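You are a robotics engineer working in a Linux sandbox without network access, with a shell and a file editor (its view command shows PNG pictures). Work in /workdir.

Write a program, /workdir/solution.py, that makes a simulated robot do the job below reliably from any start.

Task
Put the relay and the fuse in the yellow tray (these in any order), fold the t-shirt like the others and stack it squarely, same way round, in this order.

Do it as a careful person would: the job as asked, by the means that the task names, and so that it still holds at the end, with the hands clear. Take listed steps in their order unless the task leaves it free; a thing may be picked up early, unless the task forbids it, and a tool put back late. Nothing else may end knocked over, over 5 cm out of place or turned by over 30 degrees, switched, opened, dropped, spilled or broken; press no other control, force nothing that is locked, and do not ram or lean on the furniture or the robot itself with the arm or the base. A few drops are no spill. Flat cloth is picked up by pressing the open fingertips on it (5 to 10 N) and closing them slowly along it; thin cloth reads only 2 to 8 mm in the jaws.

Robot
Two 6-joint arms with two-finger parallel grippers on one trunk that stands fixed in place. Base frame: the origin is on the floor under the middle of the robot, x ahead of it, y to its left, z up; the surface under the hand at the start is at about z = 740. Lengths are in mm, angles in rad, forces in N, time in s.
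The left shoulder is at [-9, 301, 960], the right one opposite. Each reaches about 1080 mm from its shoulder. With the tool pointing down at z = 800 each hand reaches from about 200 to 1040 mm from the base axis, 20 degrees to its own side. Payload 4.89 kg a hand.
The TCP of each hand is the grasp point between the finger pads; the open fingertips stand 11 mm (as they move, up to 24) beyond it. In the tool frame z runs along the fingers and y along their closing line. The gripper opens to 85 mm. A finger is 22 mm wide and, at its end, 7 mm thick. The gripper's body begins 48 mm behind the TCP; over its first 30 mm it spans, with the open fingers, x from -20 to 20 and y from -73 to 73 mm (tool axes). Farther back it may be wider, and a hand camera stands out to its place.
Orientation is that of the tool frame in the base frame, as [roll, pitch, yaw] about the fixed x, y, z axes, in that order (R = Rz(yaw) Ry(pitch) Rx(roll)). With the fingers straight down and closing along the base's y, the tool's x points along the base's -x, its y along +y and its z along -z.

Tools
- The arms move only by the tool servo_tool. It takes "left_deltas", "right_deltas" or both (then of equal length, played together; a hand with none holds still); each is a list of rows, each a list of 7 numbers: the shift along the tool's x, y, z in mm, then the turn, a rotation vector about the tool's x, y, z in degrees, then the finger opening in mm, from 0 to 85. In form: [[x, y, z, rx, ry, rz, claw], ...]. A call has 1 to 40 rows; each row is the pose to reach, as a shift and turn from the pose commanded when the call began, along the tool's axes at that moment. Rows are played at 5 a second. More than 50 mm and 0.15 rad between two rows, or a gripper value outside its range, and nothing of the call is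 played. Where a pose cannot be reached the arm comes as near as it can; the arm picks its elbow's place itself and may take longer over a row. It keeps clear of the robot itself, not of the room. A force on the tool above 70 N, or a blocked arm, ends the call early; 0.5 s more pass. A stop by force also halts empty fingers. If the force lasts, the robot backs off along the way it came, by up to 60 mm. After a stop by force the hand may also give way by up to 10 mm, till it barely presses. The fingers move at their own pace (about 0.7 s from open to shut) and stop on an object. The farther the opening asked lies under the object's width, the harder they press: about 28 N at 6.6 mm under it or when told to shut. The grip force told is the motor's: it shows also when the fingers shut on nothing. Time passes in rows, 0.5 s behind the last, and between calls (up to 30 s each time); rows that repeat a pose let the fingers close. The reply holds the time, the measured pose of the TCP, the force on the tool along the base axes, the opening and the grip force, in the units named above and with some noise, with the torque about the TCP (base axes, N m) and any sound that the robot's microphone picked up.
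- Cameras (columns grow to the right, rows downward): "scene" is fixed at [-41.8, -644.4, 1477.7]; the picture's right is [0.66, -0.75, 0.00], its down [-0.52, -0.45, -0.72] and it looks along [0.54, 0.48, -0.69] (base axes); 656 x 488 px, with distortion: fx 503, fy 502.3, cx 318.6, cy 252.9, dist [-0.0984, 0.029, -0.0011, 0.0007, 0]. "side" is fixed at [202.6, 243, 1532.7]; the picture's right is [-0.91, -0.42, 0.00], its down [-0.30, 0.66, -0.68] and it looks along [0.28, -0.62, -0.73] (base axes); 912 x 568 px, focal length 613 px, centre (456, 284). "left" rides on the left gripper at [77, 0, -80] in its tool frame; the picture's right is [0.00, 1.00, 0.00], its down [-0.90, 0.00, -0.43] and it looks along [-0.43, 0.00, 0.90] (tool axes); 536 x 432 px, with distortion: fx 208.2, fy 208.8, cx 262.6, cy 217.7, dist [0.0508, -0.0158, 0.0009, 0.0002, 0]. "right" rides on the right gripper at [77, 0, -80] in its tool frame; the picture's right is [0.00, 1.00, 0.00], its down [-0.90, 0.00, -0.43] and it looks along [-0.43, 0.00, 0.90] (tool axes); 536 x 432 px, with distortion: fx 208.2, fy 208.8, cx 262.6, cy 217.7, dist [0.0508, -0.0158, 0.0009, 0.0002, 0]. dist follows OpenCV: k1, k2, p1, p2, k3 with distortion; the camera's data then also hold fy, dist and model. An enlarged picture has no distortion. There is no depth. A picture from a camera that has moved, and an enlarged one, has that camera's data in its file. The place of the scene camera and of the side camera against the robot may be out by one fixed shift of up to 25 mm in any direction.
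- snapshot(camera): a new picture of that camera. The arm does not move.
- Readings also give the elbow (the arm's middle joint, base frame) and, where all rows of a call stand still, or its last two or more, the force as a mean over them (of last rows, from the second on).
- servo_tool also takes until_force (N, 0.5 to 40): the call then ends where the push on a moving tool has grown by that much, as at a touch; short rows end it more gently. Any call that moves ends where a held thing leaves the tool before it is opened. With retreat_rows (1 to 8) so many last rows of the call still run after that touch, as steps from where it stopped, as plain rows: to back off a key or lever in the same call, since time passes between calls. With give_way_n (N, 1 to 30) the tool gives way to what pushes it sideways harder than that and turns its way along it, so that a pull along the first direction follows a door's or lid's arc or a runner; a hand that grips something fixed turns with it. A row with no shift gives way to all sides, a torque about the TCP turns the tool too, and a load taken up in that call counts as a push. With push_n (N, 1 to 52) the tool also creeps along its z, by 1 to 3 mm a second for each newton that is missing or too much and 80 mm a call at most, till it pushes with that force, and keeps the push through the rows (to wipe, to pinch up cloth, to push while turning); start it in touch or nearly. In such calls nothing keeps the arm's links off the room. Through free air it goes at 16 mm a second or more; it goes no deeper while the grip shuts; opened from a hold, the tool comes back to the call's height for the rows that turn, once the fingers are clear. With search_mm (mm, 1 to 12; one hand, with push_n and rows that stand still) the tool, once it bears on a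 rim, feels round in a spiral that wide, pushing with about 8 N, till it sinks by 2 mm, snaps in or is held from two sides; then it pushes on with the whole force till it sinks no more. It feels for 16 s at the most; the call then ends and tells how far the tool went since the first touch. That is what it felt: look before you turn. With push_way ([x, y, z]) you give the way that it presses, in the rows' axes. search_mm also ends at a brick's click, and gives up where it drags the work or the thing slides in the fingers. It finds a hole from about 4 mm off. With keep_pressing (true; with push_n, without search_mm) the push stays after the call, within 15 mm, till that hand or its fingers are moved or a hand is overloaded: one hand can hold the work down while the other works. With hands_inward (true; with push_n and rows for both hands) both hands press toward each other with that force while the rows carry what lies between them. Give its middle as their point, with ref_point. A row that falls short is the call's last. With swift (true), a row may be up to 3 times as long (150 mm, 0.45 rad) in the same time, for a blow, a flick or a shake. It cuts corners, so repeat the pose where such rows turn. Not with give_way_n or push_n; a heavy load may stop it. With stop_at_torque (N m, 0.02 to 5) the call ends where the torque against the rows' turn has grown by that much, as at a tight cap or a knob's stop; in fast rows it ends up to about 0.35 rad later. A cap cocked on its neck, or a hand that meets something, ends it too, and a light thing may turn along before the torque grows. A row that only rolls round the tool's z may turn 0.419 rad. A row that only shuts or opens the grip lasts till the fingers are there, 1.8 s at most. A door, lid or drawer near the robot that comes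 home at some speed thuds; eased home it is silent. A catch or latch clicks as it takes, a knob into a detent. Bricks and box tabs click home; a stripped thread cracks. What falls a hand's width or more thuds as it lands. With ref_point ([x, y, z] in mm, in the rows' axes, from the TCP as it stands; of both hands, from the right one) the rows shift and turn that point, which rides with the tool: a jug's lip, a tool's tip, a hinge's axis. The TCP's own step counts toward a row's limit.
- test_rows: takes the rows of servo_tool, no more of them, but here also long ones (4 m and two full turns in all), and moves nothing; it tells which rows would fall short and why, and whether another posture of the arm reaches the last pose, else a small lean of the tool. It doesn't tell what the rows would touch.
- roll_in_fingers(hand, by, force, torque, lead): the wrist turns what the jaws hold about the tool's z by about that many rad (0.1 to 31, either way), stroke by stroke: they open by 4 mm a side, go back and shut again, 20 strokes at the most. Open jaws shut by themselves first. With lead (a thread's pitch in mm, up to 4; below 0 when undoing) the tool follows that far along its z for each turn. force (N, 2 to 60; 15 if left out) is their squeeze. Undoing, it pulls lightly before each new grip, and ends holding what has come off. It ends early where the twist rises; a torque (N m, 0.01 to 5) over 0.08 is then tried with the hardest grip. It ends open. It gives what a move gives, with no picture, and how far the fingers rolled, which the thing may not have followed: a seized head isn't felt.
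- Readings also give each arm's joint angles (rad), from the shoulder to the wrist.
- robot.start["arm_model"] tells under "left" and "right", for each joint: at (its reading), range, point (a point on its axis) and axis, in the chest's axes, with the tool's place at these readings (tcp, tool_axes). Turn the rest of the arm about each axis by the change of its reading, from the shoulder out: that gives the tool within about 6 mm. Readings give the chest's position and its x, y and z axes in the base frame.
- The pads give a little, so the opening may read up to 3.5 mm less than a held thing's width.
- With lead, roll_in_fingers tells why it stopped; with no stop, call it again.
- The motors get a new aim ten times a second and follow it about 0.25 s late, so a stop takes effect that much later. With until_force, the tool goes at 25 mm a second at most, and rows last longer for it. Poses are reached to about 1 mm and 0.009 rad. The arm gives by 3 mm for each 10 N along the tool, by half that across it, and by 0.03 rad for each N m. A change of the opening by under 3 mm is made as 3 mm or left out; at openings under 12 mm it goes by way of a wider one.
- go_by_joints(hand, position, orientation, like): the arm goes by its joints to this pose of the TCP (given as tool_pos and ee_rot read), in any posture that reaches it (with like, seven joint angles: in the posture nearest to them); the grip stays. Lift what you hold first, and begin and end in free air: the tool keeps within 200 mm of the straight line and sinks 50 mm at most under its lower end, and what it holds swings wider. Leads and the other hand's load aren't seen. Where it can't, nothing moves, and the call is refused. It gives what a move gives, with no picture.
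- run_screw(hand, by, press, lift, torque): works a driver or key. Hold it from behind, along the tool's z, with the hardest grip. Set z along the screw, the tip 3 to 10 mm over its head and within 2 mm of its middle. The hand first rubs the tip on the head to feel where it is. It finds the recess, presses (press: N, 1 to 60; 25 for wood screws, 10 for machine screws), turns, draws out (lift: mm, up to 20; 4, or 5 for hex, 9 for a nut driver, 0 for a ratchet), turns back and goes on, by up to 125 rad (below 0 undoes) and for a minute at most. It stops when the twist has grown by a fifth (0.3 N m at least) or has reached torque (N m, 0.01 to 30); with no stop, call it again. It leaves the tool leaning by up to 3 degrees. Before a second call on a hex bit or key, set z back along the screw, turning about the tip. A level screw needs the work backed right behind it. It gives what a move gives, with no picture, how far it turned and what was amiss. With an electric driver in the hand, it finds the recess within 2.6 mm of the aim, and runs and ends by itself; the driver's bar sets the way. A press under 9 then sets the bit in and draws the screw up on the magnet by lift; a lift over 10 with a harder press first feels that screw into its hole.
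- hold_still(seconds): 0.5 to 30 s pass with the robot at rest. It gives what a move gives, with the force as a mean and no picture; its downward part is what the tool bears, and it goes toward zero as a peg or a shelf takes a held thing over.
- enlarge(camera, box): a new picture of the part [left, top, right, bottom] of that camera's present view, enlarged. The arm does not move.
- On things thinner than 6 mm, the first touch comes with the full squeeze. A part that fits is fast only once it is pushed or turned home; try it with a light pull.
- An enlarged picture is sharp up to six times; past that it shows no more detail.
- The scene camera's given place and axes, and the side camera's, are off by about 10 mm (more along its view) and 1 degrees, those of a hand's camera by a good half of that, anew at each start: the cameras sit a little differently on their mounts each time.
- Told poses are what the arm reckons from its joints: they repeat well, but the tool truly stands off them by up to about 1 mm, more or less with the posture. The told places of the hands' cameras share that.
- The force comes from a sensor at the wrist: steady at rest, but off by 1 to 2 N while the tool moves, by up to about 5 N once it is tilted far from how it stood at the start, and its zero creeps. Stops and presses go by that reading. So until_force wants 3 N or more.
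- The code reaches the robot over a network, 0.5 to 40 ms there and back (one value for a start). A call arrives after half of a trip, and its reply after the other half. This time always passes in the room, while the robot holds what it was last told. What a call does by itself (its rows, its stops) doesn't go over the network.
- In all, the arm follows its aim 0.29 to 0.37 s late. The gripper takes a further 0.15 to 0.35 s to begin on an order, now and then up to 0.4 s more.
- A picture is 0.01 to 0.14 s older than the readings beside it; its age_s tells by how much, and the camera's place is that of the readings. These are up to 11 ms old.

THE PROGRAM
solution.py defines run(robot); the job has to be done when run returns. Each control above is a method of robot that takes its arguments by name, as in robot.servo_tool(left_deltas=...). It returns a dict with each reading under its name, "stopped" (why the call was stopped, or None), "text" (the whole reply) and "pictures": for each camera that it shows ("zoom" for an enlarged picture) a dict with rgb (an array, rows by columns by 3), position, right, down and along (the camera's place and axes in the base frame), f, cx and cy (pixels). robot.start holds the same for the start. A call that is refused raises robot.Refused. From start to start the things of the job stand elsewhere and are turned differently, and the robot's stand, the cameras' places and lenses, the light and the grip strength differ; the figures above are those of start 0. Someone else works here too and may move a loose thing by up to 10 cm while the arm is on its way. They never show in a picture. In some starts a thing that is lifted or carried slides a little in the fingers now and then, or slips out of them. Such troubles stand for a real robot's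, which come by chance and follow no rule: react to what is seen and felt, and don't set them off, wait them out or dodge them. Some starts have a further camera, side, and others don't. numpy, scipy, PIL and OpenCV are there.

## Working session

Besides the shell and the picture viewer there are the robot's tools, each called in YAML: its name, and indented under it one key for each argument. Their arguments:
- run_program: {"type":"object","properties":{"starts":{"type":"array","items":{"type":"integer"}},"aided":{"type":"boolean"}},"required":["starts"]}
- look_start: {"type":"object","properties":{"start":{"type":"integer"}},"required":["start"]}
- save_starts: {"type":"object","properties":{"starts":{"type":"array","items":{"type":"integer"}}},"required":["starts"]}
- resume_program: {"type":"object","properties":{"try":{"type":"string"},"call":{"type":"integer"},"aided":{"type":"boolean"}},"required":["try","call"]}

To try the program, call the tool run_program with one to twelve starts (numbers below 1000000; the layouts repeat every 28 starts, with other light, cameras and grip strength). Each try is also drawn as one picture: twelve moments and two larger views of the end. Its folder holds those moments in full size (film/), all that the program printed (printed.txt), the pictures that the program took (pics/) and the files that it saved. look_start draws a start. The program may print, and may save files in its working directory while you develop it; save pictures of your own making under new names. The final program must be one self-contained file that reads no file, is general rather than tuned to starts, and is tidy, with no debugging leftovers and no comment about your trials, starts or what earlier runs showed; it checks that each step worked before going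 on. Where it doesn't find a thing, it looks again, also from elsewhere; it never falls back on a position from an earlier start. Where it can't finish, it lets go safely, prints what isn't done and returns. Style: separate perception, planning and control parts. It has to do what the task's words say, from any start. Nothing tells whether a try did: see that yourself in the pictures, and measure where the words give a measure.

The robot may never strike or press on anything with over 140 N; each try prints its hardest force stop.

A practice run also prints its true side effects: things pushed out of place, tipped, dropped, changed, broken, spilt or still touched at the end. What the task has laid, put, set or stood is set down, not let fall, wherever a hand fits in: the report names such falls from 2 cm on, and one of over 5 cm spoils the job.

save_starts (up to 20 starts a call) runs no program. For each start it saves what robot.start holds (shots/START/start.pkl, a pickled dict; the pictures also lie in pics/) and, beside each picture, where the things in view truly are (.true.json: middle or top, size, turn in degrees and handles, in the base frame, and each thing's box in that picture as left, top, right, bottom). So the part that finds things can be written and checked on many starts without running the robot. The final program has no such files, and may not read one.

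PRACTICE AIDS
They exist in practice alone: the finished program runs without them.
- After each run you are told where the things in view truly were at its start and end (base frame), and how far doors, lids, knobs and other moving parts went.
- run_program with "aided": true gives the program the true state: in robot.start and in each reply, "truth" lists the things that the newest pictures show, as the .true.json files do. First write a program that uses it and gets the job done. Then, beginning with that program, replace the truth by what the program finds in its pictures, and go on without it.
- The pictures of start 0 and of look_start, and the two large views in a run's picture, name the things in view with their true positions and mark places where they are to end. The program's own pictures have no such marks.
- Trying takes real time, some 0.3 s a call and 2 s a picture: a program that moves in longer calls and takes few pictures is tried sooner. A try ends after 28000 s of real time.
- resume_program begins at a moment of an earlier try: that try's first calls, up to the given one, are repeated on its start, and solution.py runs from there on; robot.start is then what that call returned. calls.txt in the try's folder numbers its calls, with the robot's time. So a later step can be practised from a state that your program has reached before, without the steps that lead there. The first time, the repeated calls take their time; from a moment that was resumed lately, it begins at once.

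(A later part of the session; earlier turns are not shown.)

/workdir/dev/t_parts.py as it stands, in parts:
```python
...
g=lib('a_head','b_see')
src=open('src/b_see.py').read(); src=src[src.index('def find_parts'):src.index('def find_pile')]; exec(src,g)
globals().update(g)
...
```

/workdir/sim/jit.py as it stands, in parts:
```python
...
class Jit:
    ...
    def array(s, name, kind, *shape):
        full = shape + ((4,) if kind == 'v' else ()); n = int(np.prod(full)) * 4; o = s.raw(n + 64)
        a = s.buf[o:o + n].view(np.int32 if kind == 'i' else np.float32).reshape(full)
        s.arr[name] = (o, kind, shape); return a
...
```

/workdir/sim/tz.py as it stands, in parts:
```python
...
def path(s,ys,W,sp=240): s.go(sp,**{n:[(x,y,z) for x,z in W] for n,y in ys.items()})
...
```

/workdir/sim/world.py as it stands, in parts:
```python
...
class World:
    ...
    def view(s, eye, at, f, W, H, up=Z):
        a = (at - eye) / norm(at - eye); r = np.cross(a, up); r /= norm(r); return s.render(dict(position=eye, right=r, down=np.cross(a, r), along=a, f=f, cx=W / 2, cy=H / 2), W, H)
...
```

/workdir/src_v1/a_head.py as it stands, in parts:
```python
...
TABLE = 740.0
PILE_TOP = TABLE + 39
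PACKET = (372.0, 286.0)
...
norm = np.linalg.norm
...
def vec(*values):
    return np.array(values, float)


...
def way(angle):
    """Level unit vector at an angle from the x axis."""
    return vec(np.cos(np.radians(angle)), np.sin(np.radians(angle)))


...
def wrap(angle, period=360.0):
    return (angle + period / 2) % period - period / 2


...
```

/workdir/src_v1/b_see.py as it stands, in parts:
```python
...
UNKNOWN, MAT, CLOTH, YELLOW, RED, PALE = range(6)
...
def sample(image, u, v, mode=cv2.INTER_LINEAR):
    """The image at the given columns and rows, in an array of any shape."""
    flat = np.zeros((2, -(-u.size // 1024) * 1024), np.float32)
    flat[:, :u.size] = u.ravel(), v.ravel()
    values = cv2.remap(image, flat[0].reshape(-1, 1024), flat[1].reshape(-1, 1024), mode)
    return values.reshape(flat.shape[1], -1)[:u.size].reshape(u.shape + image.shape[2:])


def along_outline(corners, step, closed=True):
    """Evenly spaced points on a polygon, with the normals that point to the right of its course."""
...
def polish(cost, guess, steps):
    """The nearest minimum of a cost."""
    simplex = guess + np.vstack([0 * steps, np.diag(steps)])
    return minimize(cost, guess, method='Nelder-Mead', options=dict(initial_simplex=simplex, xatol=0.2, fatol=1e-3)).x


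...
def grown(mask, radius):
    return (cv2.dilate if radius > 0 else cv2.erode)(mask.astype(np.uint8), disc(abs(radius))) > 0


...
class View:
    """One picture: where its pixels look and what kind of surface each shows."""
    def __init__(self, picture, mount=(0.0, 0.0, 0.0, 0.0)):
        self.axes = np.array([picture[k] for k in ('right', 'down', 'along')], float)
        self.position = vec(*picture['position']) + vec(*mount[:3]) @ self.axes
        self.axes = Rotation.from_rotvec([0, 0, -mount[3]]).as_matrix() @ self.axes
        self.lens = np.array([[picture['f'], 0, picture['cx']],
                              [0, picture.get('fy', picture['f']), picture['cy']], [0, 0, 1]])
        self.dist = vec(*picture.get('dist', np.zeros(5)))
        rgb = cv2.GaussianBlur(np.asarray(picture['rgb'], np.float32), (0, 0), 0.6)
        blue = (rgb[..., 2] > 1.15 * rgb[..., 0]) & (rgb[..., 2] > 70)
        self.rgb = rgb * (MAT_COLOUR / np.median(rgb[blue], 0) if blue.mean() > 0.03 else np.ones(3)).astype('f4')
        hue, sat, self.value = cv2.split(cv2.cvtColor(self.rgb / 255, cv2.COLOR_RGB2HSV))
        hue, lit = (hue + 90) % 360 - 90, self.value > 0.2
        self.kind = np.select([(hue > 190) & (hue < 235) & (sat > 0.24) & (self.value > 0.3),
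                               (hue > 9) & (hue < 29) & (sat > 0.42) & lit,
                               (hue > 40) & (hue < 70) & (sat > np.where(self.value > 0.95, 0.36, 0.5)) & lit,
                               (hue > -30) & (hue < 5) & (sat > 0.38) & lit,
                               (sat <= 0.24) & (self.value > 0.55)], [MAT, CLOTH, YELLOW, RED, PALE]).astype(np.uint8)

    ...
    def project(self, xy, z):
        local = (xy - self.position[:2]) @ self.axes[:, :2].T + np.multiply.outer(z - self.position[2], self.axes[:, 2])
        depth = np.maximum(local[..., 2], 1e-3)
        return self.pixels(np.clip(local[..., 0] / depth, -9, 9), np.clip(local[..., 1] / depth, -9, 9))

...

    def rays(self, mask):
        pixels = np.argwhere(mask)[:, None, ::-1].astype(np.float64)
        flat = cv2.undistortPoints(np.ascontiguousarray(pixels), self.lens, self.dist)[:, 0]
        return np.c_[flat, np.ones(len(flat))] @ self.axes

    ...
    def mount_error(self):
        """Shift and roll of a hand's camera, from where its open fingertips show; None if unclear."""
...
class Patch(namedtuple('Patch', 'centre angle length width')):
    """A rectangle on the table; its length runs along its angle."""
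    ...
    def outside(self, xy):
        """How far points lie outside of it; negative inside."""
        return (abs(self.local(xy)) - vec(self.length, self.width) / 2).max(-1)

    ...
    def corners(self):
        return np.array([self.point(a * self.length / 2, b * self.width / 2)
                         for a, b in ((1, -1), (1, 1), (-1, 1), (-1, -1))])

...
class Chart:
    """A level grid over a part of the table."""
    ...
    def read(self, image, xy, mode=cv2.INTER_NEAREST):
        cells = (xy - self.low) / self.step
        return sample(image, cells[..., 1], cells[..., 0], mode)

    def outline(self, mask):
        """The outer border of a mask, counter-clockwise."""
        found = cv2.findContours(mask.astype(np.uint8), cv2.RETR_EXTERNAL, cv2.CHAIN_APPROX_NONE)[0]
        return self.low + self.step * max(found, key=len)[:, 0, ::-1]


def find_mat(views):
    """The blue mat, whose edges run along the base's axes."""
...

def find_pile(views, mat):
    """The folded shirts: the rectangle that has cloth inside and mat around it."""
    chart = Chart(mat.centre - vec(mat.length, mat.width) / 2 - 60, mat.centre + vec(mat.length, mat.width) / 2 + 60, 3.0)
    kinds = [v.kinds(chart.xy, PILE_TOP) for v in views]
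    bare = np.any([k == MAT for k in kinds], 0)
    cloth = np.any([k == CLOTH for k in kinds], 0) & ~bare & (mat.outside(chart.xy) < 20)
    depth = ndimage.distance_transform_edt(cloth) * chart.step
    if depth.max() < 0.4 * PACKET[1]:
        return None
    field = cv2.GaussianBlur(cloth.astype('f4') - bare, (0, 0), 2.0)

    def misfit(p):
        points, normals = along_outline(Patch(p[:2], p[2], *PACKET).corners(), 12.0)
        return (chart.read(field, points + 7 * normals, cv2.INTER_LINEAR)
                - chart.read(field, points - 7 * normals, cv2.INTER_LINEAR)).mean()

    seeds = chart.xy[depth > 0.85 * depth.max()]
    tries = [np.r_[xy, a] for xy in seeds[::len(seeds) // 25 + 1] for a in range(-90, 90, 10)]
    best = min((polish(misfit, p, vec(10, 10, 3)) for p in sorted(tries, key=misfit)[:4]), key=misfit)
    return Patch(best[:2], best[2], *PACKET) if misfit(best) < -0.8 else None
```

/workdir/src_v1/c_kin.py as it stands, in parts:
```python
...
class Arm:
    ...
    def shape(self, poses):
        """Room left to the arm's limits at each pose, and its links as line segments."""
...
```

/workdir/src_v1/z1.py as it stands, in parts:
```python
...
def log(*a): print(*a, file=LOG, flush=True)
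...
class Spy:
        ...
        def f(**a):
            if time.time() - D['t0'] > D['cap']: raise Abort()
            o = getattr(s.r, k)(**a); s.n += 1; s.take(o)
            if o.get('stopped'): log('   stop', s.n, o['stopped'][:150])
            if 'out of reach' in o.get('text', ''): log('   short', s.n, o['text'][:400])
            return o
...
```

```bash
cd /workdir; cp -r src src_v2; python3 - <<'EOF'
import re
p='src/b_see.py'; s=open(p).read()
s=s.replace("(hue > 9) & (hue < 29) & (sat > 0.42) & lit,","(hue > 9) & (hue < np.where(sat > 0.56, 30, 26)) & (sat > 0.42) & lit,")
s=s.replace('''    def rays(self, mask):''','''    def shows(self, xy, z):
        return sample(np.ones_like(self.kind), *self.project(xy, z), cv2.INTER_NEAREST) > 0

    def rays(self, mask):''')
s=s.replace('''    def outline(self, mask):
        """The outer border''','''    @classmethod
    def over(cls, patch, margin, step):
        return cls(patch.corners().min(0) - margin, patch.corners().max(0) + margin, step)

    def outline(self, mask):
        """The outer border''')
s=s[:s.index('def find_pile')]+'''def find_pile(views, mat, guess=None, level=PILE_TOP):
    """The folded shirts: the rectangle that has cloth inside and none around it. It points the way of the guess."""
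    chart = Chart.over(guess or mat, 170, 3.0)
    kinds = [v.kinds(chart.xy, level) for v in views]
    bare = np.any([k == MAT for k in kinds], 0)
    cloth = np.any([k == CLOTH for k in kinds], 0) & ~bare
    bare |= ~cloth & np.any([v.shows(chart.xy, level) for v in views], 0)
    depth = ndimage.distance_transform_edt(grown(grown(cloth, 2), -2)) * chart.step
    if guess:
        depth *= norm(chart.xy - guess.centre, axis=-1) < 160
    if depth.max() < 0.4 * PACKET[1]:
        return None
    field = cv2.GaussianBlur(cloth.astype('f4') - bare, (0, 0), 2.0)

    def misfit(p):
        points, normals = along_outline(Patch(p[:2], p[2], *PACKET).corners(), 12.0)
        return sum((chart.read(field, points + d * normals, cv2.INTER_LINEAR)
                    - chart.read(field, points - d * normals, cv2.INTER_LINEAR)).mean() for d in (7, 14, 28)) / 6

    seeds = chart.xy[depth > 0.85 * depth.max()]
    tries = [np.r_[xy, a] for xy in seeds[::len(seeds) // 25 + 1] for a in range(-90, 90, 10)]
    best = min((polish(misfit, p, vec(10, 10, 3)) for p in sorted(tries, key=misfit)[:4]), key=misfit)
    ahead = guess.angle if guess else 0.0
    return Patch(best[:2], ahead + wrap(best[2] - ahead, 180), *PACKET) if misfit(best) < -0.5 else None


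def collar_first(view, pile):
    """The pile, pointing to the end at which its collar shows."""
    def pattern(sense):
        grid = Chart((60, -80), (150, 80), 2.0).xy * (sense, 1)
        xy = pile.centre + grid @ np.array([way(pile.angle), way(pile.angle + 90)])
        shade = np.log(sample(view.rgb[..., 1], *view.project(xy, PILE_TOP)) + 5)
        return np.percentile(cv2.GaussianBlur(shade, (0, 0), 8) - cv2.GaussianBlur(shade, (0, 0), 1.5), 95)

    return pile if 1.3 * pattern(1) > pattern(-1) else pile._replace(angle=wrap(pile.angle + 180))


class Floor(Chart):
    """How much room each spot of the table has to the things that stand on the mat, and to the wall."""

    def __init__(self, views, mat):
        half = vec(mat.length, mat.width) / 2
        super().__init__(mat.centre - half - 400, mat.centre + half + 400, 4.0)
        free = np.any([np.isin(v.kinds(self.xy, TABLE), (MAT, CLOTH)) for v in views], 0)
        seen = np.any([v.shows(self.xy, TABLE) for v in views], 0)
        taken = grown(grown(seen & ~free & (mat.outside(self.xy) < -20), -4), 4)
        self.room = ndimage.distance_transform_edt(~taken & (self.xy[..., 0] < mat.centre[0] + half[0])).astype('f4') * self.step

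    def __call__(self, xy):
        return self.read(self.room, xy)
'''
open(p,'w').write(s)
EOF
cat > dev/t_pile.py <<'EOF'
import sys, glob, json, re, numpy as np, cv2
sys.path.insert(0,'/workdir/dev')
G={}; exec(''.join(open(f'/workdir/src/{p}.py').read() for p in ('a_head','b_see')),G); globals().update({k:v for k,v in G.items() if k[0]!='_'})
np.set_printoptions(precision=0,suppress=True)
def load(p):
    d = json.load(open(p[:-4] + '.json')); d['rgb'] = cv2.imread(p)[..., ::-1]; return d
ims=[]
for run in sorted(glob.glob('/workdir/runs/017_start*')):
    P=sorted(glob.glob(run+'/pics/*right.png')+glob.glob(run+'/pics/*left.png')); vs=[View(load(p),(View(load(p)).mount_error() if View(load(p)).mount_error() is not None else np.zeros(4))) for p in P]
    mat=find_mat(vs[:6]); T=[eval(l.split('truth')[1].rsplit(' ',1)[0]) for l in open(run+'/log.txt') if 'truth' in l]
    print(run[-8:], 'survey', find_pile(vs[4:6],mat))
    F=Floor(vs[:6],mat); ims.append(np.clip(F.room,0,60)[::-1,::-1]*4)
    for v,t in zip(vs[6:],T):
        g=Patch(vec(*t[1][0][:2])+(30,-20),t[1][1]+10,*PACKET); f=find_pile([v],mat,g)
        print('   ', None if f is None else (f.centre-t[1][0][:2], round(f.angle-t[1][1],1), 'collar', round(collar_first(v,f).angle-f.angle), round(collar_first(v,f._replace(angle=f.angle+180)).angle-f.angle)), 'lower', vec(*t[0][0][:2])-t[1][0][:2], t[0][1]-t[1][1])
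h=min(i.shape[0] for i in ims); w=min(i.shape[1] for i in ims); ims=[i[:h,:w] for i in ims]
cv2.imwrite('/workdir/view/a.jpg',np.vstack([np.hstack(ims[:3]),np.hstack(ims[3:])]))
EOF
python3 dev/t_pile.py | sed 's/np.float64//g;s/array//g'
```

```text
_start16 survey Patch(centre=([ 662., -668.]), angle=(5.717944973078346), length=372.0, width=286.0)
    (([12.,  1.]), (-1.0), 'collar', 0, 0) lower [15. 13.] -3.0
    None lower [14.  7.] -3.0
    (([  7., -12.]), (-0.7), 'collar', 0, 0) lower [ 1. -4.] -2.0
    None lower [-6.  8.] -2.0
    None lower [0. 6.] -2.0
    None lower [-6.  1.] -1.0
    None lower [1. 3.] -1.0
_start18 survey Patch(centre=([ 565., -687.]), angle=(-3.8210291764368804), length=372.0, width=286.0)
    (([5., 3.]), (-0.6), 'collar', 0, 0) lower [16. -1.] -3.0
    (([4., 3.]), (-0.9), 'collar', 0, 0) lower [14.  6.] -2.0
    (([-1., -5.]), (-0.1), 'collar', 0, 0) lower [  1. -10.] 1.0
    (([-7., 11.]), (-0.8), 'collar', 0, 0) lower [-14.   8.] -2.0
    (([ 2., -4.]), (-0.4), 'collar', 0, 0) lower [-2.  0.] -3.0
    (([-0.,  1.]), (0.0), 'collar', 0, 0) lower [-6. -3.] -2.0
    (([2., 2.]), (-0.4), 'collar', 0, 0) lower [2. 4.] -3.0
7_start2 survey Patch(centre=([ 711., -661.]), angle=(-3.3618051749348297), length=372.0, width=286.0)
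    (([ 3., -2.]), (-1.3), 'collar', 0, 0) lower [17.  0.] -3.0
    (([ 1., -3.]), (-0.9), 'collar', 0, 0) lower [13.  4.] -1.0
    (([ -8., -13.]), (0.6), 'collar', 0, 0) lower [ -3. -13.] 4.0
    None lower [-6.  2.] 1.0
    None lower [-6.  2.] 1.0
    None lower [-5.  2.] 1.0
    None lower [-6.  8.] 0.0
_start22 survey Patch(centre=([ 504., -572.]), angle=(0.900363055227615), length=372.0, width=286.0)
    (([ 4., -3.]), (-1.1), 'collar', 0, 0) lower [17.  5.] -3.0
    (([ 4., -5.]), (-0.5), 'collar', 0, 0) lower [12.  3.] 0.0
    (([ -9., -13.]), (0.8), 'collar', 0, 0) lower [ -1. -13.] 4.0
    (([-3., -2.]), (-1.3), 'collar', 0, 0) lower [-1.  1.] -1.0
    (([ 1., -9.]), (-0.8), 'collar', 0, 0) lower [  6. -15.] -5.0
    (([ 1., -9.]), (0.4), 'collar', 0, 0) lower [  8. -12.] -3.0
    (([ 6., -3.]), (-0.6), 'collar', 0, 0) lower [22. -5.] -3.0
_start23 survey Patch(centre=([ 655., -593.]), angle=(-8.089867798211714), length=372.0, width=286.0)
    (([ 6., -0.]), (-0.6), 'collar', 0, 0) lower [16. -1.] -3.0
    (([10.,  5.]), (0.4), 'collar', 0, 0) lower [34. 26.] 8.0
    (([ 4., -1.]), (2.1), 'collar', 0, 0) lower [16. -2.] 13.0
    (([-7., 18.]), (2.6), 'collar', 0, 0) lower [-2. 22.] 9.0
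    (([-7., 18.]), (2.7), 'collar', 0, 0) lower [-2. 22.] 9.0
    (([-10.,  12.]), (2.9), 'collar', 0, 0) lower [-10.  17.] 9.0
    (([-14.,  13.]), (1.4), 'collar', 0, 0) lower [-8. 23.] 7.0
7_start7 survey Patch(centre=([ 668., -631.]), angle=(-1.3585571690489076), length=372.0, width=286.0)
    (([9., 1.]), (-0.4), 'collar', 0, 0) lower [17.  2.] -3.0
    (([ 4., -2.]), (0.4), 'collar', 0, 0) lower [12.  6.] -1.0
    (([ 1., -8.]), (-0.7), 'collar', 0, 0) lower [  6. -11.] -1.0
    (([-4., -2.]), (-0.6), 'collar', 0, 0) lower [-5.  6.] -3.0
    None lower [4. 2.] -4.0
    None lower [1. 0.] -4.0
    (([ 7., -2.]), (1.0), 'collar', 0, 0) lower [7. 3.] -3.0[ WARN:0@15.594] global loadsave.cpp:1063 imwrite_ Unsupported depth image for selected encoder is fallbacked to CV_8U.
```

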